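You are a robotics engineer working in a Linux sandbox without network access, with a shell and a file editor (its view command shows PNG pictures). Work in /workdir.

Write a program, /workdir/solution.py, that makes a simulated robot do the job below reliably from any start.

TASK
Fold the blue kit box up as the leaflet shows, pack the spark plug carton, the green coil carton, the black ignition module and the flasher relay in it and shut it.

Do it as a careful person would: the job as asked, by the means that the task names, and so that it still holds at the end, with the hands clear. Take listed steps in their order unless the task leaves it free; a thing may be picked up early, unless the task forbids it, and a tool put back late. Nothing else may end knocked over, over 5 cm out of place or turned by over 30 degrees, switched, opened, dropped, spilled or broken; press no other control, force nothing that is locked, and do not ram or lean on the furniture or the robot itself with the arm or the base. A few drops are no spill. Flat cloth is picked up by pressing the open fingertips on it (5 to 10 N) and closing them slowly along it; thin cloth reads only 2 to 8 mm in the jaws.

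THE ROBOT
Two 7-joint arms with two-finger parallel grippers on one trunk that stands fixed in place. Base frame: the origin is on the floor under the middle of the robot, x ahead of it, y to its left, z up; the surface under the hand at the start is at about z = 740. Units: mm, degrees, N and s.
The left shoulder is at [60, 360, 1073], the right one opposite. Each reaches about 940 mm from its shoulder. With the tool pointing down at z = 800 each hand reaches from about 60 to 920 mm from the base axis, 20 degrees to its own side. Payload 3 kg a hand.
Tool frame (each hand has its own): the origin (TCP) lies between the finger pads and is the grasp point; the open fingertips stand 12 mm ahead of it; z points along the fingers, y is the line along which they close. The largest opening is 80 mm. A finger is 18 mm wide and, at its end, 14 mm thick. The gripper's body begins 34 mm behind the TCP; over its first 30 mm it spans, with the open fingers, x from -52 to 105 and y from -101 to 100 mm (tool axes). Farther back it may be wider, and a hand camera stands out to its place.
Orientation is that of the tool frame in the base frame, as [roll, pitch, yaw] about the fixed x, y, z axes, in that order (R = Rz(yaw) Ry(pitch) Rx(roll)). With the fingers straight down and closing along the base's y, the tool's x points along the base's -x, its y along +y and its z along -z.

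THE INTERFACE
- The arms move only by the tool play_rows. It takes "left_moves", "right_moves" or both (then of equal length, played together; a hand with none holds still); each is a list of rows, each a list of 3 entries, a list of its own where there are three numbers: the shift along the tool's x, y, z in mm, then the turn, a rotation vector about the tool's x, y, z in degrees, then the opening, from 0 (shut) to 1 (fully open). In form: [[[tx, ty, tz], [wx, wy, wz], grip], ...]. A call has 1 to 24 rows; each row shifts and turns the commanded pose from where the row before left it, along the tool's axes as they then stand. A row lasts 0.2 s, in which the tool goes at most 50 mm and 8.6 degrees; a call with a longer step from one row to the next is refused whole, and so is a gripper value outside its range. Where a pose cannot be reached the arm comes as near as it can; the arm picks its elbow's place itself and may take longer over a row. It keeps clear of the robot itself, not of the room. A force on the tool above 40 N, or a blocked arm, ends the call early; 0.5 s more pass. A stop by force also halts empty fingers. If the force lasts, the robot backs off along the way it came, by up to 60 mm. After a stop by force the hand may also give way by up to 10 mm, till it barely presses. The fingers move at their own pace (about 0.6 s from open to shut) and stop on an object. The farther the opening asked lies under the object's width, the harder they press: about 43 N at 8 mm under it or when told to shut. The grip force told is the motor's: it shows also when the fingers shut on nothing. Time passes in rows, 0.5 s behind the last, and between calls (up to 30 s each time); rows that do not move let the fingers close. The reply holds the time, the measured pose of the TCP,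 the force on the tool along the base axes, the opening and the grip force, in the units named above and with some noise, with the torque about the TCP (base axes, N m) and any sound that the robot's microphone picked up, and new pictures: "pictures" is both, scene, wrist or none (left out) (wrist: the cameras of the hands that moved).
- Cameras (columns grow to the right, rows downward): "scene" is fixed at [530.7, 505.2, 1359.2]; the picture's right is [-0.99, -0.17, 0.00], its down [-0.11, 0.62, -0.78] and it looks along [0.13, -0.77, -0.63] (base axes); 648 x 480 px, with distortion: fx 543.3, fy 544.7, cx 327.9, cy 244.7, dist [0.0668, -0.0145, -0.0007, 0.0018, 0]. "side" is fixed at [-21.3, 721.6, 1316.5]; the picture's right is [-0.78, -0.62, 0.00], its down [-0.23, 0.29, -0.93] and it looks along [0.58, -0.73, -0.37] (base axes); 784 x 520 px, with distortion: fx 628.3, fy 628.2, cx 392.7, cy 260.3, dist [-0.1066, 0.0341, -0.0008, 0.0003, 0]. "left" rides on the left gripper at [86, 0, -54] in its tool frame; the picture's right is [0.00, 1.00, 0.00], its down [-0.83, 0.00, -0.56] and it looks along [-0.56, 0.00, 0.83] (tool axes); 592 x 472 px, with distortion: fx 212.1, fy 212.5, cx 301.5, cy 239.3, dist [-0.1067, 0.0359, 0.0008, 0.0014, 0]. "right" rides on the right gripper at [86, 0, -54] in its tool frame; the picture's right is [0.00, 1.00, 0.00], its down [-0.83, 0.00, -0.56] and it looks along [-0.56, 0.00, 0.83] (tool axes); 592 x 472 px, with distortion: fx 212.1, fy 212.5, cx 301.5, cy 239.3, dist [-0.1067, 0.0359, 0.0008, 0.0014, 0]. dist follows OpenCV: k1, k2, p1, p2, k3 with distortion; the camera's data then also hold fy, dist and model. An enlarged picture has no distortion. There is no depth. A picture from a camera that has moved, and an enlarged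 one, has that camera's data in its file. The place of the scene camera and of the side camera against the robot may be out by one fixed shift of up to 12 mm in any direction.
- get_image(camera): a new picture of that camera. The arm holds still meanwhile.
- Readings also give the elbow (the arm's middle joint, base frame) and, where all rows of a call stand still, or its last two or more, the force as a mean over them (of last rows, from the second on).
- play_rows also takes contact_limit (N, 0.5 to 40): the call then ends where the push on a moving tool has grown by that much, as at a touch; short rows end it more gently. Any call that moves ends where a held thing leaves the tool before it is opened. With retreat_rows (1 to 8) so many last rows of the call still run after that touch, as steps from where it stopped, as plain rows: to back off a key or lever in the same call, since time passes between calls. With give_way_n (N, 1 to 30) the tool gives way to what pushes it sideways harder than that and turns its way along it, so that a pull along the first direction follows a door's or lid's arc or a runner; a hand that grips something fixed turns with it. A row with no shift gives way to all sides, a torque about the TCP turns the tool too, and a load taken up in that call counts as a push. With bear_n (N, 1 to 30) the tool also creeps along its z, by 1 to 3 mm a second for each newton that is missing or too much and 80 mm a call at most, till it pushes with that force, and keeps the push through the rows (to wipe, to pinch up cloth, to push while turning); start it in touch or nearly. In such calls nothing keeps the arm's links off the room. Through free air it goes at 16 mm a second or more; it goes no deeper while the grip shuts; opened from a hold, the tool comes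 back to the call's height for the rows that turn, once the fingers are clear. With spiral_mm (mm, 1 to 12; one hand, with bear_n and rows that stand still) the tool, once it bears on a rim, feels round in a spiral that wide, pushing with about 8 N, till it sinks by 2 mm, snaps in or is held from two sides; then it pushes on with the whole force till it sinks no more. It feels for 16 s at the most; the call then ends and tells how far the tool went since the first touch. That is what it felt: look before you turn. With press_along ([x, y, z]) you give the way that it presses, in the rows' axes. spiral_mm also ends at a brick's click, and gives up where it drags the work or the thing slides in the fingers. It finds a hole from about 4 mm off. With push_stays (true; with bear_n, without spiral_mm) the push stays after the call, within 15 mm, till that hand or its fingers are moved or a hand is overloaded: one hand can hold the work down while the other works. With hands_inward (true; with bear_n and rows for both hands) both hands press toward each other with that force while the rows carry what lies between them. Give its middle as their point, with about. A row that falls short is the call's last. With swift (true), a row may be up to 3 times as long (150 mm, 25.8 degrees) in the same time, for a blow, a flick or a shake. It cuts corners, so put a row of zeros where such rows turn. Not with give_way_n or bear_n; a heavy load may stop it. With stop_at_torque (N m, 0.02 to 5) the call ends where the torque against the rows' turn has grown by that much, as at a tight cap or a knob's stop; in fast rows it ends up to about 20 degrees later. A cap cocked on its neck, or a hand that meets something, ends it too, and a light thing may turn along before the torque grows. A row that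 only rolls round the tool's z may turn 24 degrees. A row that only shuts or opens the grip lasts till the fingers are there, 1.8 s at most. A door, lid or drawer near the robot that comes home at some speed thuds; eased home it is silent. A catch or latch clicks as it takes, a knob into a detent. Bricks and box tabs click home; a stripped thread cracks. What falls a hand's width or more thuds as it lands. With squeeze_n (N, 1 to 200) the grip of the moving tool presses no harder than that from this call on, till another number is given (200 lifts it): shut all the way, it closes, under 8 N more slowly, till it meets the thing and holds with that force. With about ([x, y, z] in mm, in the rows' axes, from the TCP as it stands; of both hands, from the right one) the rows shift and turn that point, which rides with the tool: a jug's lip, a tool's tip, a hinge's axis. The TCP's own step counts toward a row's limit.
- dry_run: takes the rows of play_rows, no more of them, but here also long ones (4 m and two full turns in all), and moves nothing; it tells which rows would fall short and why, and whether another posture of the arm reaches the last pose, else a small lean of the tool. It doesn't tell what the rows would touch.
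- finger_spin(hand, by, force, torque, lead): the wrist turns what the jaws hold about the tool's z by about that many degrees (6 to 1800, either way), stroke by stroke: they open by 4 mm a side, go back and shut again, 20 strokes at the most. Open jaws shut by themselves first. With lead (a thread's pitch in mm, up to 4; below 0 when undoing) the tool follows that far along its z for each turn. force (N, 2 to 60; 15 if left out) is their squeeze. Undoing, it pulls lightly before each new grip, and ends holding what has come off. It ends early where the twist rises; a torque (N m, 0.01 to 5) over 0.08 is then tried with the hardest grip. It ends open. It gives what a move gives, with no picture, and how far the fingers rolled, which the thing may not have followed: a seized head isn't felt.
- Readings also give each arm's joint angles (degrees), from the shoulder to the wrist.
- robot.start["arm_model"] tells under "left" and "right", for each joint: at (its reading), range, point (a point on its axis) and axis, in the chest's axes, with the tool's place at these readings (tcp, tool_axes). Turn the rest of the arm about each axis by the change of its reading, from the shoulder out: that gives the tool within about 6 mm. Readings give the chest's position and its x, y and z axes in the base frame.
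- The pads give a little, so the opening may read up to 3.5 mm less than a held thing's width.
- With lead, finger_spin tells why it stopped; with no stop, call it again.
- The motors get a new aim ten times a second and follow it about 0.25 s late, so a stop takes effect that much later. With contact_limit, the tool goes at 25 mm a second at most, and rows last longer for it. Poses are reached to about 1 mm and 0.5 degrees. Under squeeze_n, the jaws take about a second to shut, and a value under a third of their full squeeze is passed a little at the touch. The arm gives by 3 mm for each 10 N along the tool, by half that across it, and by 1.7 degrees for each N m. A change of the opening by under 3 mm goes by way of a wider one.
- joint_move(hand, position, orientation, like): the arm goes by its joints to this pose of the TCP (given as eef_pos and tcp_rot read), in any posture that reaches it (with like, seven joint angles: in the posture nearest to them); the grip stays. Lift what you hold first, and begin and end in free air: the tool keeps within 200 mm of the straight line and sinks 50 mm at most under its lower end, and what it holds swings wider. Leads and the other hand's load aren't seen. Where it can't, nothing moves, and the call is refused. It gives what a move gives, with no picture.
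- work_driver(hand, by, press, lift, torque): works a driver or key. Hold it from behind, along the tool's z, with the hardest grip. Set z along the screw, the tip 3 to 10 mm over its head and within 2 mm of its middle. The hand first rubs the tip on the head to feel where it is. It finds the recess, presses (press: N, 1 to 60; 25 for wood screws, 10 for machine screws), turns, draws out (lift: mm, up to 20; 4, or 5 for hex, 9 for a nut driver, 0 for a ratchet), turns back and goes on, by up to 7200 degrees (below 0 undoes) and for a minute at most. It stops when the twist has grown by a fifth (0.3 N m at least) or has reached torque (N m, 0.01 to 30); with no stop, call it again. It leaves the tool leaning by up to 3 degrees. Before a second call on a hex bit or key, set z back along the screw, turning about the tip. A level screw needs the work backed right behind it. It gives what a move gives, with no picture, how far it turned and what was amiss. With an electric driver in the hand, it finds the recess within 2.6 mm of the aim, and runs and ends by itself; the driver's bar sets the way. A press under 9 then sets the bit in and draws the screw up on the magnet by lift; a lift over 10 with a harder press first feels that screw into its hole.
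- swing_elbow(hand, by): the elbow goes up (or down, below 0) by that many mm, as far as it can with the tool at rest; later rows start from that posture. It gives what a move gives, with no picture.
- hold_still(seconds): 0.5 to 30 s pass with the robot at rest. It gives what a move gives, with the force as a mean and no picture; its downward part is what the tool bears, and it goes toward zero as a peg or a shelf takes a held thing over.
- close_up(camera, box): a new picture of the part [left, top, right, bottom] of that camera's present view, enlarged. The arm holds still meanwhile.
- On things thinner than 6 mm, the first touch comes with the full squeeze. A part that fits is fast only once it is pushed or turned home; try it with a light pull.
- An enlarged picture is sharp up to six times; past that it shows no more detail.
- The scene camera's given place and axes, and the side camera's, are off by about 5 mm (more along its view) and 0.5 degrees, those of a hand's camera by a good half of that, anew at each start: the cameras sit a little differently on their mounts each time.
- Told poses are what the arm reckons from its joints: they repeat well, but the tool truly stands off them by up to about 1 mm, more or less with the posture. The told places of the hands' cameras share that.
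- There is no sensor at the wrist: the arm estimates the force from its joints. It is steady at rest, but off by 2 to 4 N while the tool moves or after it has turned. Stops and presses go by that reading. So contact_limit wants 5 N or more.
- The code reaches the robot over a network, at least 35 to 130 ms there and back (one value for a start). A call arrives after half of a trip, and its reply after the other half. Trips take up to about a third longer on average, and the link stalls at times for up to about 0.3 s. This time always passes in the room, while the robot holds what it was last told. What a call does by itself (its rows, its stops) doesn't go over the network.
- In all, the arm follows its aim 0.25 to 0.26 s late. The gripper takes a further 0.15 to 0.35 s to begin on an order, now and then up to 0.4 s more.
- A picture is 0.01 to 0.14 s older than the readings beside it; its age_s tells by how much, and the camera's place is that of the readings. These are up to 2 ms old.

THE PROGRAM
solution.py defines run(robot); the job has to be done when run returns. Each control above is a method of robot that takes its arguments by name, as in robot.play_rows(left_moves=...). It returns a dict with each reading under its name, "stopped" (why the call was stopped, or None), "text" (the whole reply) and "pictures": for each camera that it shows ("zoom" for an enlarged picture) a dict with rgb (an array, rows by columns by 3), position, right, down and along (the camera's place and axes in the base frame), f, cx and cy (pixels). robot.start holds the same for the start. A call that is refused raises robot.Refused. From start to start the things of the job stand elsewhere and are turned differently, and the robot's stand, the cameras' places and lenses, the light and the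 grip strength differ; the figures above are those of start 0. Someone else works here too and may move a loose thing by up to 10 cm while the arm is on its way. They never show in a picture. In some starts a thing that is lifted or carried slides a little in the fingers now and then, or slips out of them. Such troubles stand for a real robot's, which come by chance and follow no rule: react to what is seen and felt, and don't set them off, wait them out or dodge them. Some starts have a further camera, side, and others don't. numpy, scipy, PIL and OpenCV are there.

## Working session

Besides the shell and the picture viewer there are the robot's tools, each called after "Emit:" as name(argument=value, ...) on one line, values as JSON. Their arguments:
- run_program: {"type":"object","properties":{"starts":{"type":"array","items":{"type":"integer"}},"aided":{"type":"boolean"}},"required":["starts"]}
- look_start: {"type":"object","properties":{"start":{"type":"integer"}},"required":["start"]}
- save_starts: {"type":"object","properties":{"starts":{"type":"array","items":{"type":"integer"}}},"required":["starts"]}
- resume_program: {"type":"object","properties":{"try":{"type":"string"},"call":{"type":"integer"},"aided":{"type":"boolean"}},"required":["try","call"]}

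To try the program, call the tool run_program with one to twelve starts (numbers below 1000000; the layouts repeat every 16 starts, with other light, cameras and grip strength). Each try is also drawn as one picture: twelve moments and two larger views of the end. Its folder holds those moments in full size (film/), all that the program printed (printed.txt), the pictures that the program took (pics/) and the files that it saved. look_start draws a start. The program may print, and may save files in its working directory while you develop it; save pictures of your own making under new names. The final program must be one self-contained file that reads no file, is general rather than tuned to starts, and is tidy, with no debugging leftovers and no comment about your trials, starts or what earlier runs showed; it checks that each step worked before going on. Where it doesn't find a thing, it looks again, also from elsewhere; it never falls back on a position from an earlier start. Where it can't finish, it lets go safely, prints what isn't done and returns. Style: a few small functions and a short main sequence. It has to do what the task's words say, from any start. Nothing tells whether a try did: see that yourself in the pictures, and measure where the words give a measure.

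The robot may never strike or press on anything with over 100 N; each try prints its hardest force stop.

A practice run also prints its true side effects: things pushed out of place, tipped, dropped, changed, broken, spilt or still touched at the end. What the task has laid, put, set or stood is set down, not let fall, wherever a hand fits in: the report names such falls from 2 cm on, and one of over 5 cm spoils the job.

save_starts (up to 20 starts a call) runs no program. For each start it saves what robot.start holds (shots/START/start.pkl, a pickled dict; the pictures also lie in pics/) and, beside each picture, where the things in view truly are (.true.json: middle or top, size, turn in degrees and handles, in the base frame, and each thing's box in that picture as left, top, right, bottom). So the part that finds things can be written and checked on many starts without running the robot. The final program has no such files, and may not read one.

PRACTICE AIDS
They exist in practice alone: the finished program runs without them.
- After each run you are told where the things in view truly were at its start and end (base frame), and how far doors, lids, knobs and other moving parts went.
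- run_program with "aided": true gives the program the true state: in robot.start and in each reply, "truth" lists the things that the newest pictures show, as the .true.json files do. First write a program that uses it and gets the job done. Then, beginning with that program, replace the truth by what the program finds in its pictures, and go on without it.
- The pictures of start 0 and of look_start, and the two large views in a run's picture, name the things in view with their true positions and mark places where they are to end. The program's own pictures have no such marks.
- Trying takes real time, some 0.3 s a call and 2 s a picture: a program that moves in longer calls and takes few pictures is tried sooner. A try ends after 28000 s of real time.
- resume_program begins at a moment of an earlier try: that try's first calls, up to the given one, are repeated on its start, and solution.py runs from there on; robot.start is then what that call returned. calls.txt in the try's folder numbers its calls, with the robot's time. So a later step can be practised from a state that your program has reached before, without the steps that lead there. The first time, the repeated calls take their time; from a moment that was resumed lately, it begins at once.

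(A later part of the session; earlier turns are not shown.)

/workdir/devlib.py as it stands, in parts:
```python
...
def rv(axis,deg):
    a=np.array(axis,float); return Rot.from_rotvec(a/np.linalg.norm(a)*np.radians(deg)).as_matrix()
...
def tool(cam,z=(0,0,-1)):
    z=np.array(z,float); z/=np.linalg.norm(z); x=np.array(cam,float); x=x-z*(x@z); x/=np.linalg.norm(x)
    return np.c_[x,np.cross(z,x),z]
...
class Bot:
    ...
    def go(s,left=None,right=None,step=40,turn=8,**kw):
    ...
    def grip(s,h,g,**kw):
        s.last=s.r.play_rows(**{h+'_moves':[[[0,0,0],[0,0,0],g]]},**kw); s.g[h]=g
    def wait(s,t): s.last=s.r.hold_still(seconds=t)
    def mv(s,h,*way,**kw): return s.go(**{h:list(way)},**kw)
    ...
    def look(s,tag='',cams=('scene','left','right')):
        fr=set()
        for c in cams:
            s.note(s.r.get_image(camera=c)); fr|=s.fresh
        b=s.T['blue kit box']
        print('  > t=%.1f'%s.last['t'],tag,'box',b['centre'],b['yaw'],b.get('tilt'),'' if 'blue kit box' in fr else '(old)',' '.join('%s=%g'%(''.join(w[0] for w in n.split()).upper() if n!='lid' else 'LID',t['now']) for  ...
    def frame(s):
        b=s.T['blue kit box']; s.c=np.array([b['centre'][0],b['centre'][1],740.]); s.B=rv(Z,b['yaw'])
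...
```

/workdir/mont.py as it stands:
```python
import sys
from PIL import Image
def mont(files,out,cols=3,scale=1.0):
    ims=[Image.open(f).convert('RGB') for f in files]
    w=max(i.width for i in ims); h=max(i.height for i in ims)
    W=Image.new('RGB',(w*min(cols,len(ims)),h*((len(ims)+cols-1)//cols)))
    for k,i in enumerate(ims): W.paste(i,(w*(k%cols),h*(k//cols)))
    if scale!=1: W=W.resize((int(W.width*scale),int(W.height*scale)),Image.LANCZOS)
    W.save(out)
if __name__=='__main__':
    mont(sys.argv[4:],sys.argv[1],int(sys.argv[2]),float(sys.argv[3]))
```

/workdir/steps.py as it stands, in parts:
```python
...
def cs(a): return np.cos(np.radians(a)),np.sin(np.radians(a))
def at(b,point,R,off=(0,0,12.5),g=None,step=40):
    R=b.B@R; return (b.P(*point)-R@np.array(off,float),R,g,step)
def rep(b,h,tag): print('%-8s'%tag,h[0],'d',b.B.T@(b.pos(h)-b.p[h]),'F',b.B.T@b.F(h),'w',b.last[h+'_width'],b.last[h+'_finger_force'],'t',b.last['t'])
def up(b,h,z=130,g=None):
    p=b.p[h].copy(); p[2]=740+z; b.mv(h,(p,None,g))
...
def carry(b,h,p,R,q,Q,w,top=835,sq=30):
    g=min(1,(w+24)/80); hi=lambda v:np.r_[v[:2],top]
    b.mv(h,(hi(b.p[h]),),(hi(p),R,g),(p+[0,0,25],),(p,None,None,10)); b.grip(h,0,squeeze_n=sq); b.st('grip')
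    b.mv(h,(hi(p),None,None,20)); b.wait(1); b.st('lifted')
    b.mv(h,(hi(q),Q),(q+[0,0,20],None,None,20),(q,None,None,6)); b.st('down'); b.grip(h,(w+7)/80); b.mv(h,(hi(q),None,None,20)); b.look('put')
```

Emit:
resume_program(try="043_start8", call=354, aided=true)

```text
start 8: the program ran to its end; ended at 558 s after 56 calls; force stops 0; side effects: kit box lid is still touched; picture: runs/045_start8/film.png
truly, at the start (base frame, mm): blue kit box middle [692.0, -93.0, 741.0], turned 177.0 degrees; spark plug carton middle [876.0, -511.0, 752.0], turned -179.0 degrees; blue kit box inside top [692.0, -94.0, 742.0], turned 177.0 degrees; green coil carton middle [658.0, -501.0, 762.0], turned -29.0 degrees; black ignition module middle [590.0, 140.0, 751.0], turned 46.0 degrees; flasher relay middle [751.0, 150.0, 760.0], turned 35.0 degrees; blue kit box right front ear middle [586.0, 14.0, 741.0], turned to -0.0 degrees (shut 90.0, open 0.0); blue kit box right side middle [581.0, -87.0, 741.0], turned to -0.0 degrees (shut 90.0, open 0.0); blue kit box wall top middle [699.0, 36.0, 741.0], turned to -0.0 degrees (shut 90.0, open 0.0); blue kit box inner wall middle [700.0, 64.0, 741.0], turned to -0.0 degrees (shut 90.0, open 0.0); blue kit box front wall middle [697.0, 8.0, 741.0], turned to -0.0 degrees (shut 90.0, open 0.0); blue kit box right lid wing middle [580.0, -289.0, 741.0], turned to 0.0 degrees (shut 90.0, open 0.0); blue kit box right back ear middle [576.0, -187.0, 741.0], turned to 0.0 degrees (shut 90.0, open 0.0); blue kit box lid flap middle [678.0, -383.0, 741.0], turned to 0.0 degrees (shut 90.0, open 0.0); blue kit box lid middle [683.0, -290.0, 741.0], turned to 0.0 degrees (shut 90.0, open 0.0); blue kit box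 back wall middle [687.0, -193.0, 741.0], turned to -0.0 degrees (shut 90.0, open 0.0)
truly, at the end (base frame, mm): blue kit box middle [603.0, -111.0, 741.0], turned 179.0 degrees; green coil carton middle [650.0, -96.0, 764.0], turned -1.0 degrees; black ignition module middle [599.0, -94.0, 753.0], turned -91.0 degrees; flasher relay middle [553.0, -95.0, 762.0], turned 124.0 degrees; blue kit box lid flap middle [604.0, -65.0, 852.0], turned to 101.5 degrees (shut 90.0, open 0.0); blue kit box lid middle [603.0, -132.0, 833.0], turned to 61.6 degrees (shut 90.0, open 0.0); blue kit box wall top middle [605.0, -38.0, 793.0], turned to 89.0 degrees (shut 90.0, open 0.0); blue kit box left lid wing middle [684.0, -119.0, 818.0], turned to 93.1 degrees (shut 90.0, open 0.0); blue kit box right lid wing middle [521.0, -116.0, 818.0], turned to 91.1 degrees (shut 90.0, open 0.0); blue kit box front wall middle [605.0, -36.0, 767.0], turned to 89.5 degrees (shut 90.0, open 0.0); blue kit box left side middle [689.0, -113.0, 767.0], turned to 89.3 degrees (shut 90.0, open 0.0); blue kit box right side middle [517.0, -109.0, 767.0], turned to 89.4 degrees (shut 90.0, open 0.0); blue kit box back wall middle [601.0, -188.0, 767.0], turned to 84.2 degrees (shut 90.0, open 0.0); blue kit box left back ear middle [660.0, -185.0, 767.0], turned to 89.3 degrees (shut 90.0, open 0.0); blue kit box right back ear middle [543.0, -182.0, 767.0], turned to 89.3 degrees (shut 90.0, open 0.0); box leaflet middle [968.0, -101.0, 873.0], turned -89.0 degrees
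truly, parts that move: blue kit box right front ear turns from 90 (shut) to 0 (open) degrees: -0 at the start, -0 to -0 on the way, -0 at the end; blue kit box right side turns from 90 (shut) to 0 (open) degrees: -0 at the start, -0 to 89.4 on the way, 89.4 at the end; blue kit box wall top turns from 90 (shut) to 0 (open) degrees: -0 at the start, -0 to 89 on the way, 89 at the end; blue kit box inner wall turns from 90 (shut) to 0 (open) degrees: -0 at the start, -0 to 90.2 on the way, 90.2 at the end; blue kit box front wall turns from 90 (shut) to 0 (open) degrees: -0 at the start, -0 to 89.5 on the way, 89.5 at the end; blue kit box right lid wing turns from 90 (shut) to 0 (open) degrees: 0 at the start, 0 to 91.1 on the way, 91.1 at the end; blue kit box right back ear turns from 90 (shut) to 0 (open) degrees: 0 at the start, 0 to 91.7 on the way, 89.3 at the end; blue kit box lid flap turns from 90 (shut) to 0 (open) degrees: 0 at the start, 0 to 126.9 on the way, 101.5 at the end
```

```bash
cd /workdir && ./lg; tail -4 $(ls -d runs/*|tail -1)/calls.txt; d=$(ls -d runs/*|tail -1); python3 mont.py pics/a.png 4 0.7 $(ls $d/pics/*left.png | tail -8)
```

```text
/workdir/runs/045_start8
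  > t=514.0  box [603.0, -111.0, 741.0] 179.0 0  BW=90.5 FW=89.5 LBE=90.1 LLW=93.2 LS=89.2 LID=59.6 LF=95.6 RBE=91.7 RLW=91.1 RS=89.2 WT=89
  > t=516.0  box [603.0, -111.0, 741.0] 179.0 0  BW=90.5 FW=89.5 LBE=90.1 LLW=93.2 LS=89.2 LID=67.7 LF=95.6 RBE=91.7 RLW=91.1 RS=89.2 WT=89
  > t=518.3 tuck box [603.0, -111.0, 741.0] 179.0 0  BW=90.5 FW=89.5 LBE=90.1 LLW=93.2 LS=89.2 LID=67.6 LF=113.5 RBE=91.7 RLW=91.1 RS=89.2 WT=89
D        r d [-0.2  0.4 -0.2] F [4.  1.1 2.3] w 0.0 27.8 t 519.8
  > t=519.8 D box [603.0, -111.0, 741.0] 179.0 0  BW=89.8 FW=89.5 LBE=90.1 LLW=93.2 LS=89.2 LID=72.8 LF=116.6 RBE=91.7 RLW=91.1 RS=89.2 WT=89
D        r d [-0.4 -0.1  0.4] F [2.1 0.9 4.1] w 0.0 28.0 t 520.9
  > t=520.9 D box [603.0, -111.0, 741.0] 179.0 0  BW=90.4 FW=89.5 LLW=93.2 LID=75.8 LF=126.9 RBE=91.7 RLW=91.1 RS=89.2 WT=89
D        r d [-0.9  0.3 -0.1] F [ 3.7 -0.3  1.2] w 0.0 27.7 t 523.2
  > t=523.2 D box [603.0, -111.0, 741.0] 179.0 0  BW=90.3 FW=89.5 LLW=93.2 LS=89.2 LID=80.3 LF=101.7 RBE=91.7 RLW=91.1 RS=89.2 WT=89
D        r d [-0.4  0.2 -0.2] F [4.7 1.3 0.8] w 0.0 28.6 t 524.3
  > t=524.3 D box [603.0, -111.0, 741.0] 179.0 0  BW=90.3 FW=89.5 LLW=93.2 LS=89.2 LID=84.3 LF=101.7 RBE=91.7 RLW=91.1 RS=89.2 WT=89
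D        r d [-0.5  0.4 -0. ] F [ 3.7 -0.6  1.9] w 0.0 28.1 t 525.4
  > t=525.4 D box [603.0, -111.0, 741.0] 179.0 0  BW=90.2 FW=89.5 LLW=93.2 LS=89.2 LID=87.4 LF=101.6 RBE=91.7 RLW=91.1 RS=89.2 WT=89
D        r d [-0.3  0.3 -0.6] F [3.1 0.8 2. ] w 0.0 28.2 t 526.3
  > t=526.3 D box [603.0, -111.0, 741.0] 179.0 0  BW=90.1 FW=89.5 LS=89.2 LID=89.8 LF=101.6 RBE=91.7 RLW=91.1 RS=89.2 WT=89
D        r d [-0.2  0.5  0.1] F [3.9 0.3 1. ] w 0.0 28.6 t 527.2
  > t=527.2 D box [603.0, -111.0, 741.0] 179.0 0  BW=90.1 FW=89.5 IW=90.2 LS=89.2 LID=90.3 LF=101.6 RBE=91.6 RLW=91.1 RS=89.2 WT=89
D        r d [-0.4  0.4 -0.5] F [2.7 0.2 1.8] w 0.0 28.1 t 528.1
  > t=528.1 D box [603.0, -111.0, 741.0] 179.0 0  BW=90.2 FW=89.5 IW=90.2 LS=89.3 LID=91.7 RBE=91.7 RLW=91.1 RS=89.3 WT=89
  > t=543.8 held box [603.0, -111.0, 741.0] 179.0 0  BW=90.1 FW=89.5 IW=90.2 LS=89.3 LID=91.8 RBE=91.6 RLW=91.1 RS=89.4 WT=89
  > t=546.9 free box [603.0, -111.0, 741.0] 179.0 0  BW=84.2 FW=89.5 IW=90.2 LBE=89.3 LLW=93.2 LS=89.3 LID=61.6 LF=101.5 RBE=89.3 RLW=91.1 RS=89.4 WT=89
  > t=557.6 later box [603.0, -111.0, 741.0] 179.0 0  BW=84.2 FW=89.5 LBE=89.3 LLW=93.1 LS=89.3 LID=61.6 LF=101.5 RBE=89.3 RLW=91.1 RS=89.4 WT=89
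407 557.6 s hold_still
408 557.7 s get_image
409 557.7 s get_image
410 557.8 s get_image
```

```bash
cd /workdir
grep -n " 359.9" runs/036_start8/calls.txt; cp exp.py exp_lid3.py; cat > exp.py <<'E'
def K(t,f,r): return 52.5*np.array(cs(t))+r*np.array(cs(t+f))
def main(b):
    b.look(); b.frame(); h=Rr
    R0=rv(X,-8)@tool(Y)
    def P(u,z,step=40): return at(b,(0,269+u,z),R0,[-9,0,12.5],0,step)
    b.mv(h,*[P(43*cs(a)[0],max(5,43*cs(a)[1]-8),6) for a in range(14,93,6)]); b.look('over')
    b.mv(h,P(45,35),P(45,80)); b.look('set')
    up(b,L,100)
    R=rv(X,30)@tool(-Y)
    b.mv(L,at(b,(0,-78,110),R,g=1),at(b,(0,-65,60),R,step=8)); b.mv(L,*N*4,bear_n=12,push_stays=True,press_along=(b.R[L].T@-Z).tolist()); rep(b,L,'hold')
    b.look(); b.frame()
    hinge=np.array((0,74.5,0.75))
    def Q(a,fl,g,dz=0,step=10): return at(b,hinge+rv(X,a)@([0,194.5,0]+rv(X,fl-90)@[0,0,35+dz]),rv(X,a+fl-90)@tool(X),(0,0,0),g,step)
    b.mv(h,Q(0,68,.6,50,40),Q(0,68,.6)); b.grip(h,0,squeeze_n=20); rep(b,h,'pinch')
    for a0 in (0,30,60):
        b.mv(h,*[Q(a0+a,68-(a0+a)*.5,0) for a in (10,20,30)]); rep(b,h,'swing'); b.look('swing')
    b.wait(10); b.mv(h,*[Q(a,45,0) for a in (75,65,55)]); b.grip(h,.6); b.mv(h,Q(55,45,.6,40)); b.look('set')
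E
./mk
```

```text
233:233 359.9 s play_rows
```

Emit:
resume_program(try="036_start8", call=233, aided=true)

```text
start 8: the program ran to its end; ended at 405 s after 38 calls; force stops 1, the hardest at 40 N; side effects: kit box roll is still touched; picture: runs/046_start8/film.png
truly, at the start (base frame, mm): blue kit box middle [692.0, -93.0, 741.0], turned 177.0 degrees; spark plug carton middle [876.0, -511.0, 752.0], turned -179.0 degrees; blue kit box inside top [692.0, -94.0, 742.0], turned 177.0 degrees; green coil carton middle [658.0, -501.0, 762.0], turned -29.0 degrees; black ignition module middle [590.0, 140.0, 751.0], turned 46.0 degrees; flasher relay middle [751.0, 150.0, 760.0], turned 35.0 degrees; blue kit box right front ear middle [586.0, 14.0, 741.0], turned to -0.0 degrees (shut 90.0, open 0.0); blue kit box right side middle [581.0, -87.0, 741.0], turned to -0.0 degrees (shut 90.0, open 0.0); blue kit box wall top middle [699.0, 36.0, 741.0], turned to -0.0 degrees (shut 90.0, open 0.0); blue kit box inner wall middle [700.0, 64.0, 741.0], turned to -0.0 degrees (shut 90.0, open 0.0); blue kit box front wall middle [697.0, 8.0, 741.0], turned to -0.0 degrees (shut 90.0, open 0.0); blue kit box right lid wing middle [580.0, -289.0, 741.0], turned to 0.0 degrees (shut 90.0, open 0.0); blue kit box right back ear middle [576.0, -187.0, 741.0], turned to 0.0 degrees (shut 90.0, open 0.0); blue kit box lid flap middle [678.0, -383.0, 741.0], turned to 0.0 degrees (shut 90.0, open 0.0); blue kit box lid middle [683.0, -290.0, 741.0], turned to 0.0 degrees (shut 90.0, open 0.0); blue kit box back wall middle [687.0, -193.0, 741.0], turned to -0.0 degrees (shut 90.0, open 0.0)
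truly, at the end (base frame, mm): blue kit box middle [603.0, -112.0, 741.0], turned 179.0 degrees; spark plug carton middle [876.0, -511.0, 752.0], turned -179.0 degrees; blue kit box inside top [603.0, -113.0, 742.0], turned 179.0 degrees; green coil carton middle [658.0, -501.0, 762.0], turned -29.0 degrees; black ignition module middle [690.0, 201.0, 751.0], turned 0.0 degrees; flasher relay middle [751.0, 150.0, 760.0], turned 35.0 degrees; blue kit box wall top middle [604.0, -39.0, 793.0], turned to 89.1 degrees (shut 90.0, open 0.0); blue kit box inner wall middle [604.0, -42.0, 767.0], turned to 90.1 degrees (shut 90.0, open 0.0); blue kit box front wall middle [604.0, -37.0, 767.0], turned to 89.5 degrees (shut 90.0, open 0.0); blue kit box right front ear middle [547.0, -38.0, 767.0], turned to 89.6 degrees (shut 90.0, open 0.0); blue kit box left front ear middle [661.0, -41.0, 767.0], turned to 89.6 degrees (shut 90.0, open 0.0); blue kit box lid flap middle [598.0, -348.0, 878.0], turned to 42.6 degrees (shut 90.0, open 0.0); blue kit box right side middle [516.0, -110.0, 768.0], turned to 89.2 degrees (shut 90.0, open 0.0); blue kit box left side middle [689.0, -114.0, 768.0], turned to 89.2 degrees (shut 90.0, open 0.0); blue kit box right back ear middle [542.0, -182.0, 768.0], turned to 91.5 degrees (shut 90.0, open 0.0); blue kit box lid middle [599.0, -287.0, 814.0], turned to 3.2 degrees (shut 90.0, open 0.0)
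truly, parts that move: blue kit box right front ear turns from 90 (shut) to 0 (open) degrees: -0 at the start, -13.5 to 154 on the way, 89.6 at the end; blue kit box right side turns from 90 (shut) to 0 (open) degrees: -0 at the start, -0 to 144.3 on the way, 89.2 at the end; blue kit box wall top turns from 90 (shut) to 0 (open) degrees: -0 at the start, -0.4 to 102.9 on the way, 89.1 at the end; blue kit box inner wall turns from 90 (shut) to 0 (open) degrees: -0 at the start, -0 to 105.8 on the way, 90.1 at the end; blue kit box front wall turns from 90 (shut) to 0 (open) degrees: -0 at the start, -0 to 90.6 on the way, 89.5 at the end; blue kit box right lid wing turns from 90 (shut) to 0 (open) degrees: 0 at the start, 0 to 152.6 on the way, 91.2 at the end; blue kit box right back ear turns from 90 (shut) to 0 (open) degrees: 0 at the start, -13.4 to 153.7 on the way, 91.5 at the end; blue kit box lid flap turns from 90 (shut) to 0 (open) degrees: 0 at the start, 0 to 91.9 on the way, 42.6 at the end
```

```bash
cd /workdir && ./lg; tail -4 $(ls -d runs/*|tail -1)/calls.txt; ./lp 9 3 0.8
```

```text
/workdir/runs/046_start8
  > t=359.9  box [602.0, -112.0, 741.0] 179.0 0  IW=90.2 LBE=90.2 LLW=93.3 LS=89.2 LF=20.7 RBE=91.8 RLW=91.2 RS=89.2
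  > t=363.7 over box [602.0, -112.0, 741.0] 179.0 0  IW=90.2 LBE=90.2 LLW=93.3 LS=89.2 LF=91.9 RBE=91.7 RLW=91.2 RS=89.2
  > t=365.2 set box [602.0, -112.0, 741.0] 179.0 0  IW=90.2 LBE=90.2 LLW=93.3 LS=89.2 LF=44.6 RBE=91.7 RLW=91.2 RS=89.2
hold     l d [0. 0. 0.] F [ 1.5 -1.7 11.2] w 79.9 0.0 t 371.2
  > t=371.2  box [602.0, -111.0, 741.0] 179.0 0  FW=90.2 IW=90.2 LFE=90.6 LS=89.2 LF=44.5 RBE=91.7 RFE=90.6 RS=89.2 WT=89
pinch    r d [ 0.1 -0.1 -0.3] F [ 0.5 -0.2  1.2] w 1.7 22.0 t 378.6
swing    r d [-0.2 -0.4 -0. ] F [0.3 3.1 0.4] w 1.8 22.7 t 381.5
  > t=381.5 swing box [602.0, -112.0, 743.0] 179.0 2  FW=90.4 IW=90.1 LFE=90.3 LLW=93.3 LS=89.2 LID=15.4 LF=50 RFE=90.3 RS=89.2 WT=89
swing    r d [-0.2  0.3  0.3] F [-1.1  1.4  0.4] w 1.7 22.3 t 384.7
  > t=384.7 swing box [602.0, -112.0, 743.0] 179.0 2  FW=90 IW=90.1 LFE=89.7 LLW=93.3 LS=89.2 LID=16.2 LF=33.5 RFE=89.7 RS=89.2 WT=89.1
swing    r d [-0.4 -0.4  0.3] F [-2.4  1.3  0.1] w 1.7 22.2 t 387.8
  > t=387.8 swing box [602.0, -112.0, 743.0] 179.0 1  FW=89.7 IW=90.1 LFE=89.6 LLW=93.2 LS=89.2 LID=13.5 LF=19 RFE=89.6 RS=89.2 WT=89.1
  > t=404.6 set box [603.0, -112.0, 741.0] 179.0 0  FW=89.5 IW=90.1 LFE=89.6 LS=89.2 LID=3.2 LF=42.6 RBE=91.5 RFE=89.6 RS=89.2 WT=89.1
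268 404.6 s play_rows
269 404.6 s get_image
270 404.8 s get_image
271 404.9 s get_image
```

View /workdir/pics/a.png

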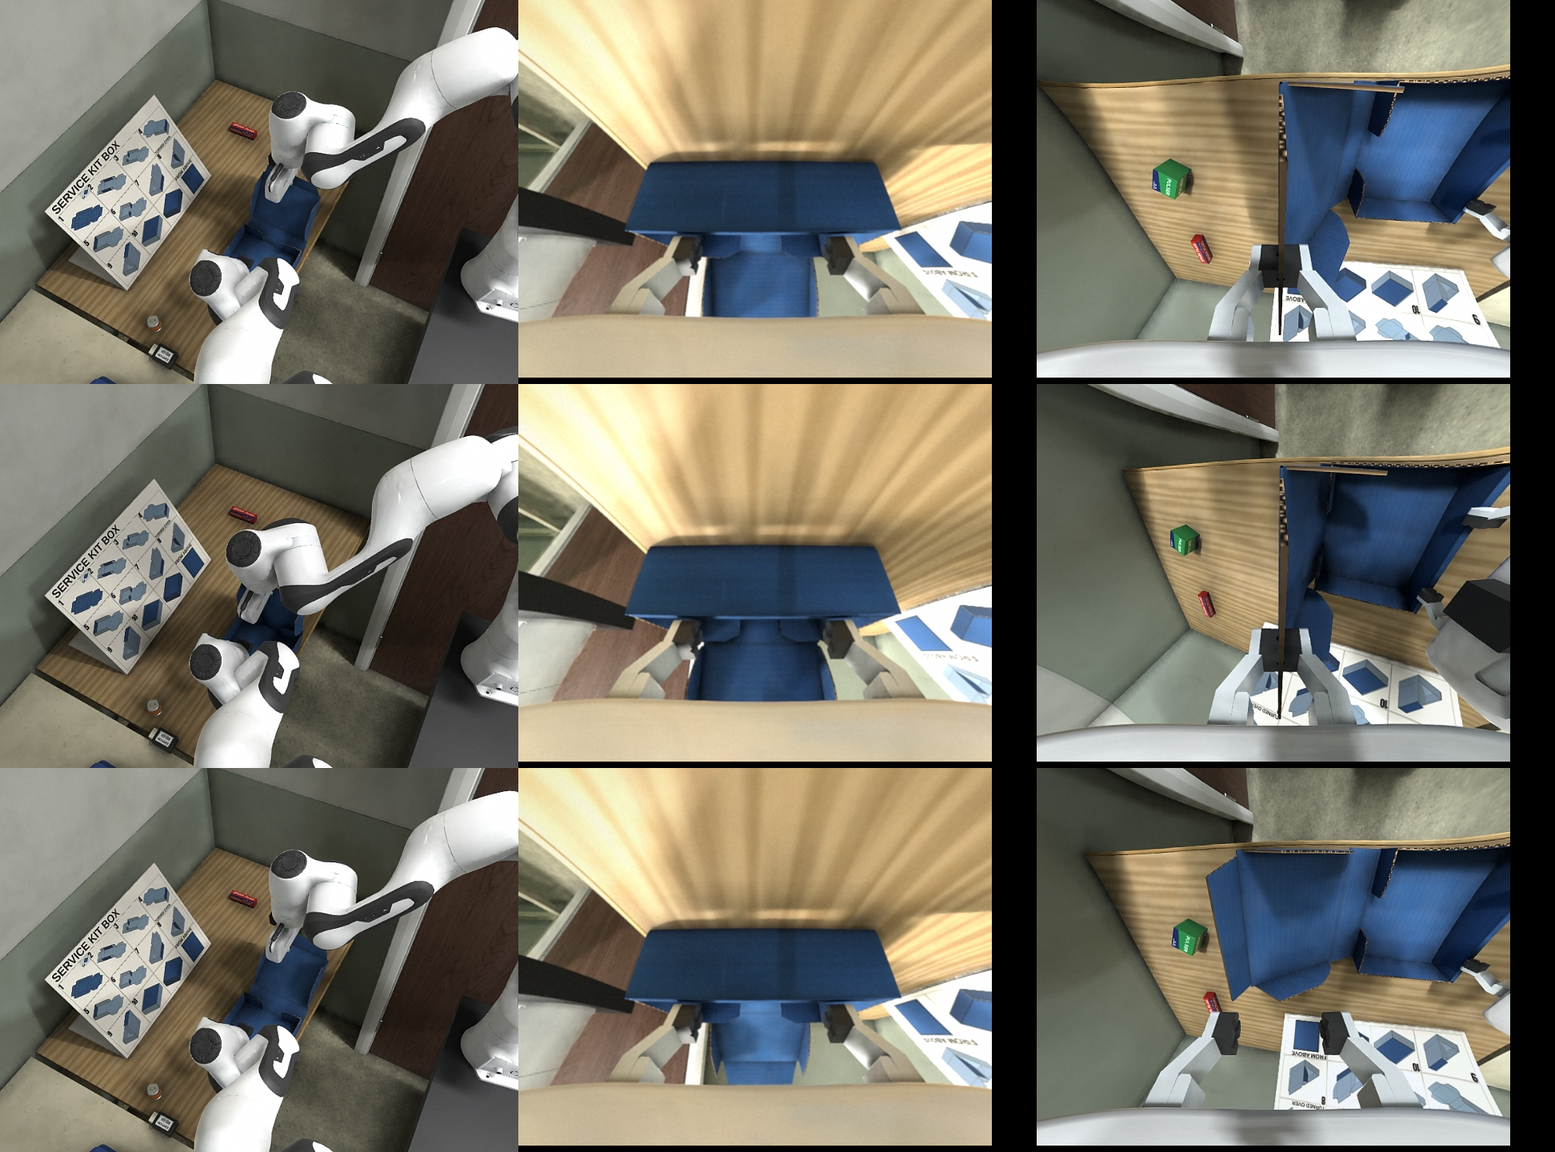

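```bash
cd /workdir && grep -n " 365.2" runs/046_start8/calls.txt; cat >> steps.py <<'E'
def K(t,f,r): return 52.5*np.array(cs(t))+r*np.array(cs(t+f))
def pack8(b):
    def it(n,z): t=b.T[n]; return np.r_[t['centre'][:2],740.+z],t['yaw']
    D=tool(-X); b.mv(L,([600,150,850],D))
    p,a=it('spark plug carton',22); R=rv(Z,a+180)@rv(Y,-15)@D
    carry(b,Rr,p,R,np.array([760,-480,762.]),R,24,830)
    p,a=it('spark plug carton',22)
    carry(b,Rr,p,rv(Z,(a+90)%180-90)@D,b.P(0,42,23.5),b.B@tool(X),24)
    b.mv(Rr,([620,-450,850],))
    p,a=it('black ignition module',22)
    carry(b,L,p,rv(Z,a)@D,b.P(5,-16,23.5),b.B@tool(-Y),38)
    p,a=it('flasher relay',22)
    carry(b,L,p,rv(Z,-90)@D,b.P(53,-14,23.5),b.B@tool(X),32)
    b.mv(L,([600,150,850],))
    p,a=it('green coil carton',34)
    carry(b,Rr,p,rv(Z,a)@D,b.P(-47,-16,35.5),b.B@tool(X),45,850)
def back_wall(b):
    h=Rr; R=rv(X,30)@tool(-Y); hinge=np.array((0,74.5,0.75))
    def Q(a,fl,g,dz=0,step=10): return at(b,hinge+rv(X,a)@([0,194.5,0]+rv(X,fl-90)@[0,0,35+dz]),rv(X,a+fl-90)@tool(X),(0,0,0),g,step)
    b.mv(h,Q(0,68,.6,70,40))
    b.mv(L,at(b,(0,-78,90),R,g=1),at(b,(0,-65,60),R,step=8)); b.mv(L,*N*4,bear_n=12,push_stays=True,press_along=(b.R[L].T@-Z).tolist()); rep(b,L,'hold')
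    b.look(); b.frame()
    b.mv(h,Q(0,68,.6)); b.grip(h,0,squeeze_n=20); rep(b,h,'pinch')
    b.mv(h,*[Q(a,68-a*.5,0) for a in range(10,91,10)]); rep(b,h,'swing'); b.look('swing')
    b.wait(10); b.mv(h,*[Q(a,45,0) for a in (75,65,55,45)]); b.grip(h,.6); b.mv(h,Q(45,45,.6,40)); b.look('set')
def lid_pose(b,t,f,r,step=8,gap=0):
    R=rv(X,-20)@tool(Y); n=np.array([0,cs(t+f)[1],-cs(t+f)[0]])
    return at(b,[0,74.5,.75]+np.r_[0,K(t,f,r)]+n*(.75+gap+9*abs(n@R[:,0])),R,g=0,step=step)
def flap_pose(b,f,fl,r=33,step=8,t=90):
    a=t+f+fl; n=np.array([0,cs(a)[1],-cs(a)[0]])
    return at(b,[0,74.5,.75]+np.r_[0,K(t,f,142)+r*np.array(cs(a))]+.75*n,rv(X,40)@tool(-Y),[-9,0,12.5],1,step)
def lid(b):
    h=Rr; R0=rv(X,-20)@tool(Y)
    def P(t,f,d,over=1.5,step=10): return at(b,[0,74.5-over,.75]+np.r_[0,K(t,f,142)],R0,[-9,0,12.5-d],0,step)
    b.mv(h,P(33,3,-70,-45,40),P(30,3,20,-25,40),squeeze_n=200)
    b.mv(h,P(33,3,20),P(39,5,21),P(45,8,22)); b.look('A'); b.mv(h,P(52,9,23),P(60,10,25)); b.look('A')
    for t,f,r in ((75,10,115),(90,12,110),(90,30,100)): b.mv(h,lid_pose(b,t,f,r)); b.look('C')
    up(b,L,82); b.mv(L,at(b,(0,-150,75),rv(X,40)@tool(-Y))); b.look('L off')
    for t,f,r in ((90,45,95),(90,60,92)): b.mv(h,lid_pose(b,t,f,r)); b.look('C')
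def tuck(b):
    h=Rr; b.frame()
    b.mv(L,flap_pose(b,60,20,55,40),flap_pose(b,60,30))
    for fl in (50,65,80,90,102): b.mv(L,flap_pose(b,60,fl,step=3)); b.look('tuck%d'%fl)
    for f in (66,71,75):
        b.go(left=[flap_pose(b,a,102) for a in (f-4,f-2,f)],right=[lid_pose(b,90,a,92) for a in (f-4,f-2,f)]); rep(b,h,'D'); b.look('D')
    b.mv(L,at(b,(0,-150,75),rv(X,40)@tool(-Y))); b.look('L off')
    for f in (80,85,89,91):
        b.mv(h,lid_pose(b,90,f,92,3)); rep(b,h,'D'); b.look('D')
    b.wait(15); b.look('held'); b.mv(h,lid_pose(b,90,90,92,gap=70)); b.look('free')
    for k in range(2): b.wait(10); b.look('later')
E
cat > exp.py <<'E'
def main(b):
    b.look(); b.frame(); up(b,L,100); pack8(b); back_wall(b); lid(b); tuck(b)
E
./mk
```

```text
241:241 365.2 s play_rows
```

Emit:
resume_program(try="046_start8", call=241, aided=true)

```text
start 8: the program ran to its end; ended at 562 s after 180 calls; force stops 0; side effects: kit box lid is still touched; picture: runs/047_start8/film.png
truly, at the start (base frame, mm): blue kit box middle [692.0, -93.0, 741.0], turned 177.0 degrees; spark plug carton middle [876.0, -511.0, 752.0], turned -179.0 degrees; blue kit box inside top [692.0, -94.0, 742.0], turned 177.0 degrees; green coil carton middle [658.0, -501.0, 762.0], turned -29.0 degrees; black ignition module middle [590.0, 140.0, 751.0], turned 46.0 degrees; flasher relay middle [751.0, 150.0, 760.0], turned 35.0 degrees; blue kit box right front ear middle [586.0, 14.0, 741.0], turned to -0.0 degrees (shut 90.0, open 0.0); blue kit box right side middle [581.0, -87.0, 741.0], turned to -0.0 degrees (shut 90.0, open 0.0); blue kit box wall top middle [699.0, 36.0, 741.0], turned to -0.0 degrees (shut 90.0, open 0.0); blue kit box inner wall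 middle [700.0, 64.0, 741.0], turned to -0.0 degrees (shut 90.0, open 0.0); blue kit box front wall middle [697.0, 8.0, 741.0], turned to -0.0 degrees (shut 90.0, open 0.0); blue kit box right lid wing middle [580.0, -289.0, 741.0], turned to 0.0 degrees (shut 90.0, open 0.0); blue kit box right back ear middle [576.0, -187.0, 741.0], turned to 0.0 degrees (shut 90.0, open 0.0); blue kit box lid flap middle [678.0, -383.0, 741.0], turned to 0.0 degrees (shut 90.0, open 0.0); blue kit box lid middle [683.0, -290.0, 741.0], turned to 0.0 degrees (shut 90.0, open 0.0); blue kit box back wall middle [687.0, -193.0, 741.0], turned to -0.0 degrees (shut 90.0, open 0.0)
truly, at the end (base frame, mm): blue kit box middle [602.0, -113.0, 741.0], turned 179.0 degrees; spark plug carton middle [603.0, -156.0, 754.0], turned 179.0 degrees; blue kit box inside top [602.0, -114.0, 742.0], turned 179.0 degrees; green coil carton middle [651.0, -98.0, 764.0], turned -1.0 degrees; black ignition module middle [599.0, -98.0, 753.0], turned -91.0 degrees; flasher relay middle [552.0, -98.0, 762.0], turned 124.0 degrees; blue kit box lid flap middle [603.0, -71.0, 896.0], turned to -37.8 degrees (shut 90.0, open 0.0); blue kit box lid middle [602.0, -135.0, 834.0], turned to 60.5 degrees (shut 90.0, open 0.0); blue kit box wall top middle [604.0, -40.0, 793.0], turned to 89.3 degrees (shut 90.0, open 0.0); blue kit box front wall middle [604.0, -38.0, 767.0], turned to 89.5 degrees (shut 90.0, open 0.0); blue kit box left lid wing middle [684.0, -122.0, 820.0], turned to 92.8 degrees (shut 90.0, open 0.0); blue kit box right lid wing middle [520.0, -118.0, 820.0], turned to 90.8 degrees (shut 90.0, open 0.0); blue kit box right side middle [516.0, -111.0, 767.0], turned to 89.2 degrees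 (shut 90.0, open 0.0); blue kit box left side middle [689.0, -114.0, 767.0], turned to 89.2 degrees (shut 90.0, open 0.0); blue kit box back wall middle [601.0, -190.0, 767.0], turned to 84.0 degrees (shut 90.0, open 0.0); blue kit box right back ear middle [542.0, -184.0, 767.0], turned to 89.2 degrees (shut 90.0, open 0.0)
truly, parts that move: blue kit box right front ear turns from 90 (shut) to 0 (open) degrees: -0 at the start, -0 to 90.8 on the way, 89.6 at the end; blue kit box right side turns from 90 (shut) to 0 (open) degrees: -0 at the start, -0 to 89.2 on the way, 89.2 at the end; blue kit box wall top turns from 90 (shut) to 0 (open) degrees: -0 at the start, -0 to 89.3 on the way, 89.3 at the end; blue kit box inner wall turns from 90 (shut) to 0 (open) degrees: -0 at the start, -0 to 90.2 on the way, 90 at the end; blue kit box front wall turns from 90 (shut) to 0 (open) degrees: -0 at the start, -0 to 90.4 on the way, 89.5 at the end; blue kit box right lid wing turns from 90 (shut) to 0 (open) degrees: 0 at the start, 0 to 91.2 on the way, 90.8 at the end; blue kit box right back ear turns from 90 (shut) to 0 (open) degrees: 0 at the start, 0 to 91.8 on the way, 89.2 at the end; blue kit box lid flap turns from 90 (shut) to 0 (open) degrees: 0 at the start, -84.9 to 91.9 on the way, -37.8 at the end
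```

```bash
cd /workdir && ./lg | tail -42; tail -4 $(ls -d runs/*|tail -1)/calls.txt; d=$(ls -d runs/*|tail -1); python3 mont.py pics/a.png 4 0.7 $(ls $d/pics/*left.png | tail -16)
```

```text
grip       t=435.2 | l [599.4 150.3 850.4] d[-0.6  0.3  0.4] F[0.6 0.1 0.1] w39.0 | r [ 657.6 -500.4  774.6] d[-0.4  0.6  0.6] F[ 1.9 -1.   1. ] w43.9
lifted     t=438.1 | l [599.4 150.3 850.4] d[-0.6  0.3  0.4] F[ 0.1  0.2 -0.5] w39.0 | r [ 657.4 -500.1  850.4] d[-0.6  0.9  0.4] F[ 2.3 -1.2 -0.4] w43.9
down       t=442.3 | l [599.3 150.  850.4] d[-0.7  0.   0.4] F[-0.6 -0.1  0. ] w39.0 | r [649.8 -96.  776.7] d[0.5 0.8 1.2] F[ 0.5 -1.4  1.4] w43.9
  > t=444.7 put box [601.0, -110.0, 741.0] 179.0 0  FW=89.5 IW=90.2 LBE=90.1 LLW=93.3 LS=89.2 RBE=91.7 RFE=89.6 RLW=91.2 RS=89.2 WT=89
hold     l d [0. 0. 0.] F [ 2.  -2.  12.8] w 79.8 0.1 t 452.8
  > t=452.8  box [601.0, -111.0, 741.0] 179.0 0  FW=90.4 IW=90.2 LLW=93.3 LS=89.2 LF=44.4 RFE=90.8 RLW=91.2 RS=89.2 WT=89
pinch    r d [-0.3 -1.8 -0.6] F [ 0.8 -1.3  0.8] w 1.6 36.0 t 457.8
swing    r d [-0.1  1.7  0.2] F [-5.5  0.8 -0.3] w 1.7 22.1 t 466.9
  > t=466.9 swing box [601.0, -113.0, 744.0] 178.0 2  FW=89.6 IW=90 LLW=93.2 LS=89.2 LID=8.7 LF=19.9 RFE=89.6 RLW=91.2 RS=89.2 WT=89.2
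  > t=484.4 set box [602.0, -113.0, 741.0] 179.0 0  FW=89.4 IW=90 LLW=93.2 LS=89.2 LF=44.1 RFE=89.6 RLW=91.1 RS=89.2 WT=89.2
  > t=490.7 A box [602.0, -113.0, 741.0] 179.0 0  BW=50.8 FW=89.4 IW=90 LBE=89.9 LLW=93.2 LS=89.2 LID=1.3 LF=41.9 RBE=91.5 RFE=89.6 RLW=91.1 RS=89.2 WT=89.2
  > t=492.7 A box [602.0, -113.0, 741.0] 179.0 0  BW=65.9 FW=89.4 LBE=89.9 LLW=93.2 LS=89.2 LID=3.1 LF=24.7 RBE=91.5 RLW=91.1 RS=89.2 WT=89.3
  > t=494.6 C box [602.0, -113.0, 741.0] 179.0 0  BW=79.7 FW=89.4 LBE=89.9 LLW=93.2 LS=89.2 LID=3.4 LF=3.8 RBE=91.5 RLW=91.1 RS=89.2 WT=89.3
  > t=496.5 C box [602.0, -112.0, 741.0] 179.0 0  BW=90.5 FW=89.4 LBE=90.1 LLW=93.2 LS=89.2 LID=11.9 LF=-26.6 RBE=91.5 RLW=91.1 RS=89.2 WT=89.3
  > t=498.2 C box [602.0, -112.0, 741.0] 179.0 0  BW=90.5 FW=89.4 LBE=90.1 LLW=93.2 LS=89.2 LID=29.7 LF=-59.9 RBE=91.5 RLW=91.1 RS=89.2 WT=89.3
  > t=500.2 L off box [602.0, -112.0, 741.0] 179.0 0  BW=90.5 FW=89.5 LBE=90.1 LLW=93.2 LID=30.1 LF=-62 RBE=91.5 RLW=91.1 RS=89.2 WT=89.3
  > t=501.7 C box [602.0, -112.0, 741.0] 179.0 0  BW=90.5 FW=89.5 LBE=90.1 LLW=93.2 LID=44.9 LF=-84.9 RBE=91.5 RLW=91.1 RS=89.2 WT=89.3
  > t=503.3 C box [602.0, -112.0, 741.0] 179.0 0  BW=90.5 FW=89.5 LLW=93.2 LS=89.2 LID=59.7 LF=-38.2 RBE=91.5 RLW=91.1 RS=89.2 WT=89.3
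  > t=506.4 tuck50 box [602.0, -112.0, 741.0] 179.0 0  BW=90.5 FW=89.5 LBE=90.1 LLW=93.2 LS=89.2 LID=59.6 LF=-38.1 RBE=91.5 RLW=91.1 RS=89.2 WT=89.3
  > t=507.7 tuck65 box [602.0, -112.0, 741.0] 179.0 0  BW=90.5 FW=89.5 LBE=90.1 LLW=93.2 LS=89.2 LID=59.6 LF=-38.1 RBE=91.5 RLW=91.1 RS=89.2 WT=89.3
  > t=509.1 tuck80 box [602.0, -112.0, 741.0] 179.0 0  BW=90.5 FW=89.5 LBE=90.1 LLW=93.2 LS=89.2 LID=59.7 LF=-38.1 RBE=91.5 RLW=91.1 RS=89.2 WT=89.3
  > t=510.2 tuck90 box [602.0, -112.0, 741.0] 179.0 0  BW=90.5 FW=89.5 LBE=90.1 LLW=93.2 LS=89.2 LID=59.7 LF=-38.1 RBE=91.5 RLW=91.1 RS=89.2 WT=89.3
  > t=511.5 tuck102 box [602.0, -112.0, 741.0] 179.0 0  BW=88.5 FW=89.5 LBE=90.1 LLW=93.2 LS=89.2 LID=62.3 LF=-39.8 RBE=91.5 RLW=91.1 RS=89.2 WT=89.3
D        r d [-0.8  0.3  0.1] F [ 3.8 -0.4  1.1] w 0.0 27.3 t 512.8
  > t=512.8 D box [602.0, -112.0, 741.0] 179.0 0  BW=85.9 FW=89.5 LBE=89.4 LLW=93.2 LS=89.2 LID=71.3 LF=-46.7 RBE=89.5 RLW=91.1 RS=89.2 WT=89.3
D        r d [-0.4  0.4 -0.4] F [3.8 0.6 1.5] w 0.0 27.7 t 514.1
  > t=514.1 D box [602.0, -113.0, 741.0] 179.0 0  BW=86.5 FW=89.5 LBE=89.4 LLW=92.9 LS=89.2 LID=76.3 LF=-57 RBE=89.4 RLW=90.9 RS=89.2 WT=89.3
D        r d [-0.8  0.1 -0.1] F [ 2.2 -0.3  2.2] w 0.0 27.0 t 515.4
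  > t=515.4 D box [602.0, -113.0, 741.0] 179.0 0  BW=86.7 FW=89.5 LBE=89.4 LLW=92.8 LS=89.2 LID=78.9 LF=-61.6 RBE=89.4 RLW=90.8 RS=89.2 WT=89.3
  > t=517.0 L off box [602.0, -113.0, 741.0] 179.0 0  BW=88 FW=89.5 LBE=89.5 LLW=92.8 LS=89.2 LID=77.6 LF=-38.1 RBE=89.5 RLW=90.8 RS=89.2 WT=89.3
D        r d [-0.3  0.2 -0. ] F [ 2.1 -0.2  1. ] w 0.0 27.7 t 518.3
  > t=518.3 D box [602.0, -113.0, 741.0] 179.0 0  BW=88.9 FW=89.5 LBE=89.5 LLW=92.8 LS=89.2 LID=81.4 LF=-38 RBE=89.5 RLW=90.8 RS=89.2 WT=89.3
D        r d [-0.8 -0.  -0.7] F [4.1 1.  2. ] w 0.0 26.7 t 519.8
  > t=519.8 D box [602.0, -113.0, 741.0] 179.0 0  BW=89.7 FW=89.5 LBE=89.6 LLW=92.8 LS=89.2 LID=85.7 LF=-38 RBE=89.6 RLW=90.8 RS=89.2 WT=89.3
D        r d [-0.5  0.1 -0.3] F [ 2.9 -0.2  3.5] w 0.0 26.8 t 520.9
  > t=520.9 D box [602.0, -113.0, 741.0] 179.0 0  BW=89.7 FW=89.5 LBE=89.6 LLW=92.8 LS=89.2 LID=89.6 LF=-38 RBE=89.6 RLW=90.8 RS=89.2 WT=89.3
D        r d [-0.8  0.3  1.2] F [ 4.3 -0.8  4.5] w 0.0 27.6 t 521.8
  > t=521.8 D box [602.0, -113.0, 741.0] 179.0 0  BW=89.7 FW=89.4 LBE=89.6 LLW=92.8 LS=89.2 LID=90.5 LF=-41 RBE=89.6 RLW=90.8 RS=89.2 WT=89.3
  > t=537.6 held box [602.0, -113.0, 741.0] 179.0 0  BW=89.3 FW=89.4 LBE=89.6 LLW=92.8 LS=89.2 LID=91 LF=-41 RBE=89.6 RLW=90.8 RS=89.2 WT=89.3
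  > t=540.1 free box [602.0, -113.0, 741.0] 179.0 0  BW=84 FW=89.5 LLW=92.8 LS=89.2 LID=60.5 LF=-37.8 RBE=89.3 RLW=90.8 RS=89.2 WT=89.3
  > t=550.8 later box [602.0, -113.0, 741.0] 179.0 0  BW=84 FW=89.5 LLW=92.8 LS=89.2 LID=60.5 LF=-37.8 RBE=89.2 RLW=90.8 RS=89.2 WT=89.3
  > t=561.5 later box [602.0, -113.0, 741.0] 179.0 0  BW=84 FW=89.5 LLW=92.8 LS=89.2 LID=60.5 LF=-37.8 RBE=89.2 RLW=90.8 RS=89.2 WT=89.3
418 561.5 s hold_still
419 561.6 s get_image
420 561.6 s get_image
421 561.7 s get_image
```

```bash
cd /workdir && grep -n " 484.[34]" runs/047_start8/calls.txt; python3 - <<'E'
s=open('steps.py').read()
s=s.replace("R=rv(X,-20)@tool(Y); n=np.array([0,cs(t+f)[1]","R=rv(X,np.interp(t+f,[70,125],[-45,-20]))@tool(Y); n=np.array([0,cs(t+f)[1]")
i=s.index('def lid(b)'); j=s.index("    up(b,L,82); b.mv(L,at(b,(0,-150,75)")
s=s[:i]+'''def lid(b):
    h=Rr
    b.mv(h,lid_pose(b,30,0,215,40),lid_pose(b,24,0,175,40),lid_pose(b,24,0,130,20),squeeze_n=200); b.look('in')
    for seg in (((33,0,130),(45,0,129)),((60,0,124),(72,3,118)),((84,6,112),),((90,15,106),),((90,30,100),)):
        b.mv(h,*[lid_pose(b,*q,12) for q in seg]); b.look('C')
'''+s[j:]
s=s.replace("lid_pose(b,90,90,92,gap=70)","lid_pose(b,90,90,92,gap=110)")
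open('steps.py','w').write(s)
E
cat > exp.py <<'E'
def main(b):
    b.look(); b.frame(); lid(b); tuck(b)
E
./mk
```

```text
315:315 484.4 s play_rows
```

Emit:
resume_program(try="047_start8", call=315, aided=true)

```text
start 8: the program ran to its end; ended at 563 s after 109 calls; force stops 0; side effects: none; picture: runs/048_start8/film.png
truly, at the start (base frame, mm): blue kit box middle [692.0, -93.0, 741.0], turned 177.0 degrees; spark plug carton middle [876.0, -511.0, 752.0], turned -179.0 degrees; blue kit box inside top [692.0, -94.0, 742.0], turned 177.0 degrees; green coil carton middle [658.0, -501.0, 762.0], turned -29.0 degrees; black ignition module middle [590.0, 140.0, 751.0], turned 46.0 degrees; flasher relay middle [751.0, 150.0, 760.0], turned 35.0 degrees; blue kit box right front ear middle [586.0, 14.0, 741.0], turned to -0.0 degrees (shut 90.0, open 0.0); blue kit box right side middle [581.0, -87.0, 741.0], turned to -0.0 degrees (shut 90.0, open 0.0); blue kit box wall top middle [699.0, 36.0, 741.0], turned to -0.0 degrees (shut 90.0, open 0.0); blue kit box inner wall middle [700.0, 64.0, 741.0], turned to -0.0 degrees (shut 90.0, open 0.0); blue kit box front wall middle [697.0, 8.0, 741.0], turned to -0.0 degrees (shut 90.0, open 0.0); blue kit box right lid wing middle [580.0, -289.0, 741.0], turned to 0.0 degrees (shut 90.0, open 0.0); blue kit box right back ear middle [576.0, -187.0, 741.0], turned to 0.0 degrees (shut 90.0, open 0.0); blue kit box lid flap middle [678.0, -383.0, 741.0], turned to 0.0 degrees (shut 90.0, open 0.0); blue kit box lid middle [683.0, -290.0, 741.0], turned to 0.0 degrees (shut 90.0, open 0.0); blue kit box back wall middle [687.0, -193.0, 741.0], turned to -0.0 degrees (shut 90.0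, open 0.0)
truly, at the end (base frame, mm): blue kit box middle [602.0, -116.0, 741.0], turned 179.0 degrees; spark plug carton middle [604.0, -160.0, 754.0], turned 179.0 degrees; green coil carton middle [652.0, -101.0, 764.0], turned 0.0 degrees; black ignition module middle [599.0, -101.0, 753.0], turned -90.0 degrees; flasher relay middle [552.0, -102.0, 762.0], turned 124.0 degrees; blue kit box lid flap middle [603.0, -66.0, 888.0], turned to 27.7 degrees (shut 90.0, open 0.0); blue kit box lid middle [602.0, -143.0, 838.0], turned to 57.2 degrees (shut 90.0, open 0.0); blue kit box wall top middle [603.0, -44.0, 793.0], turned to 89.2 degrees (shut 90.0, open 0.0); blue kit box front wall middle [603.0, -42.0, 767.0], turned to 89.5 degrees (shut 90.0, open 0.0); blue kit box right lid wing middle [520.0, -126.0, 825.0], turned to 90.8 degrees (shut 90.0, open 0.0); blue kit box left lid wing middle [684.0, -128.0, 825.0], turned to 92.8 degrees (shut 90.0, open 0.0); blue kit box right side middle [516.0, -115.0, 767.0], turned to 89.2 degrees (shut 90.0, open 0.0); blue kit box left side middle [689.0, -118.0, 767.0], turned to 89.2 degrees (shut 90.0, open 0.0); blue kit box back wall middle [601.0, -194.0, 767.0], turned to 83.1 degrees (shut 90.0, open 0.0); blue kit box right back ear middle [543.0, -188.0, 767.0], turned to 89.2 degrees (shut 90.0, open 0.0); blue kit box left back ear middle [660.0, -190.0, 767.0], turned to 89.2 degrees (shut 90.0, open 0.0)
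truly, parts that move: blue kit box right front ear turns from 90 (shut) to 0 (open) degrees: -0 at the start, -0 to 89.6 on the way, 89.6 at the end; blue kit box right side turns from 90 (shut) to 0 (open) degrees: -0 at the start, -0 to 89.2 on the way, 89.2 at the end; blue kit box wall top turns from 90 (shut) to 0 (open) degrees: -0 at the start, -0 to 89.3 on the way, 89.2 at the end; blue kit box inner wall turns from 90 (shut) to 0 (open) degrees: -0 at the start, -0 to 90.2 on the way, 90 at the end; blue kit box front wall turns from 90 (shut) to 0 (open) degrees: -0 at the start, -0 to 90.4 on the way, 89.5 at the end; blue kit box right lid wing turns from 90 (shut) to 0 (open) degrees: 0 at the start, 0 to 91.2 on the way, 90.8 at the end; blue kit box right back ear turns from 90 (shut) to 0 (open) degrees: 0 at the start, 0 to 91.7 on the way, 89.2 at the end; blue kit box lid flap turns from 90 (shut) to 0 (open) degrees: 0 at the start, 0 to 91.2 on the way, 27.7 at the end
```

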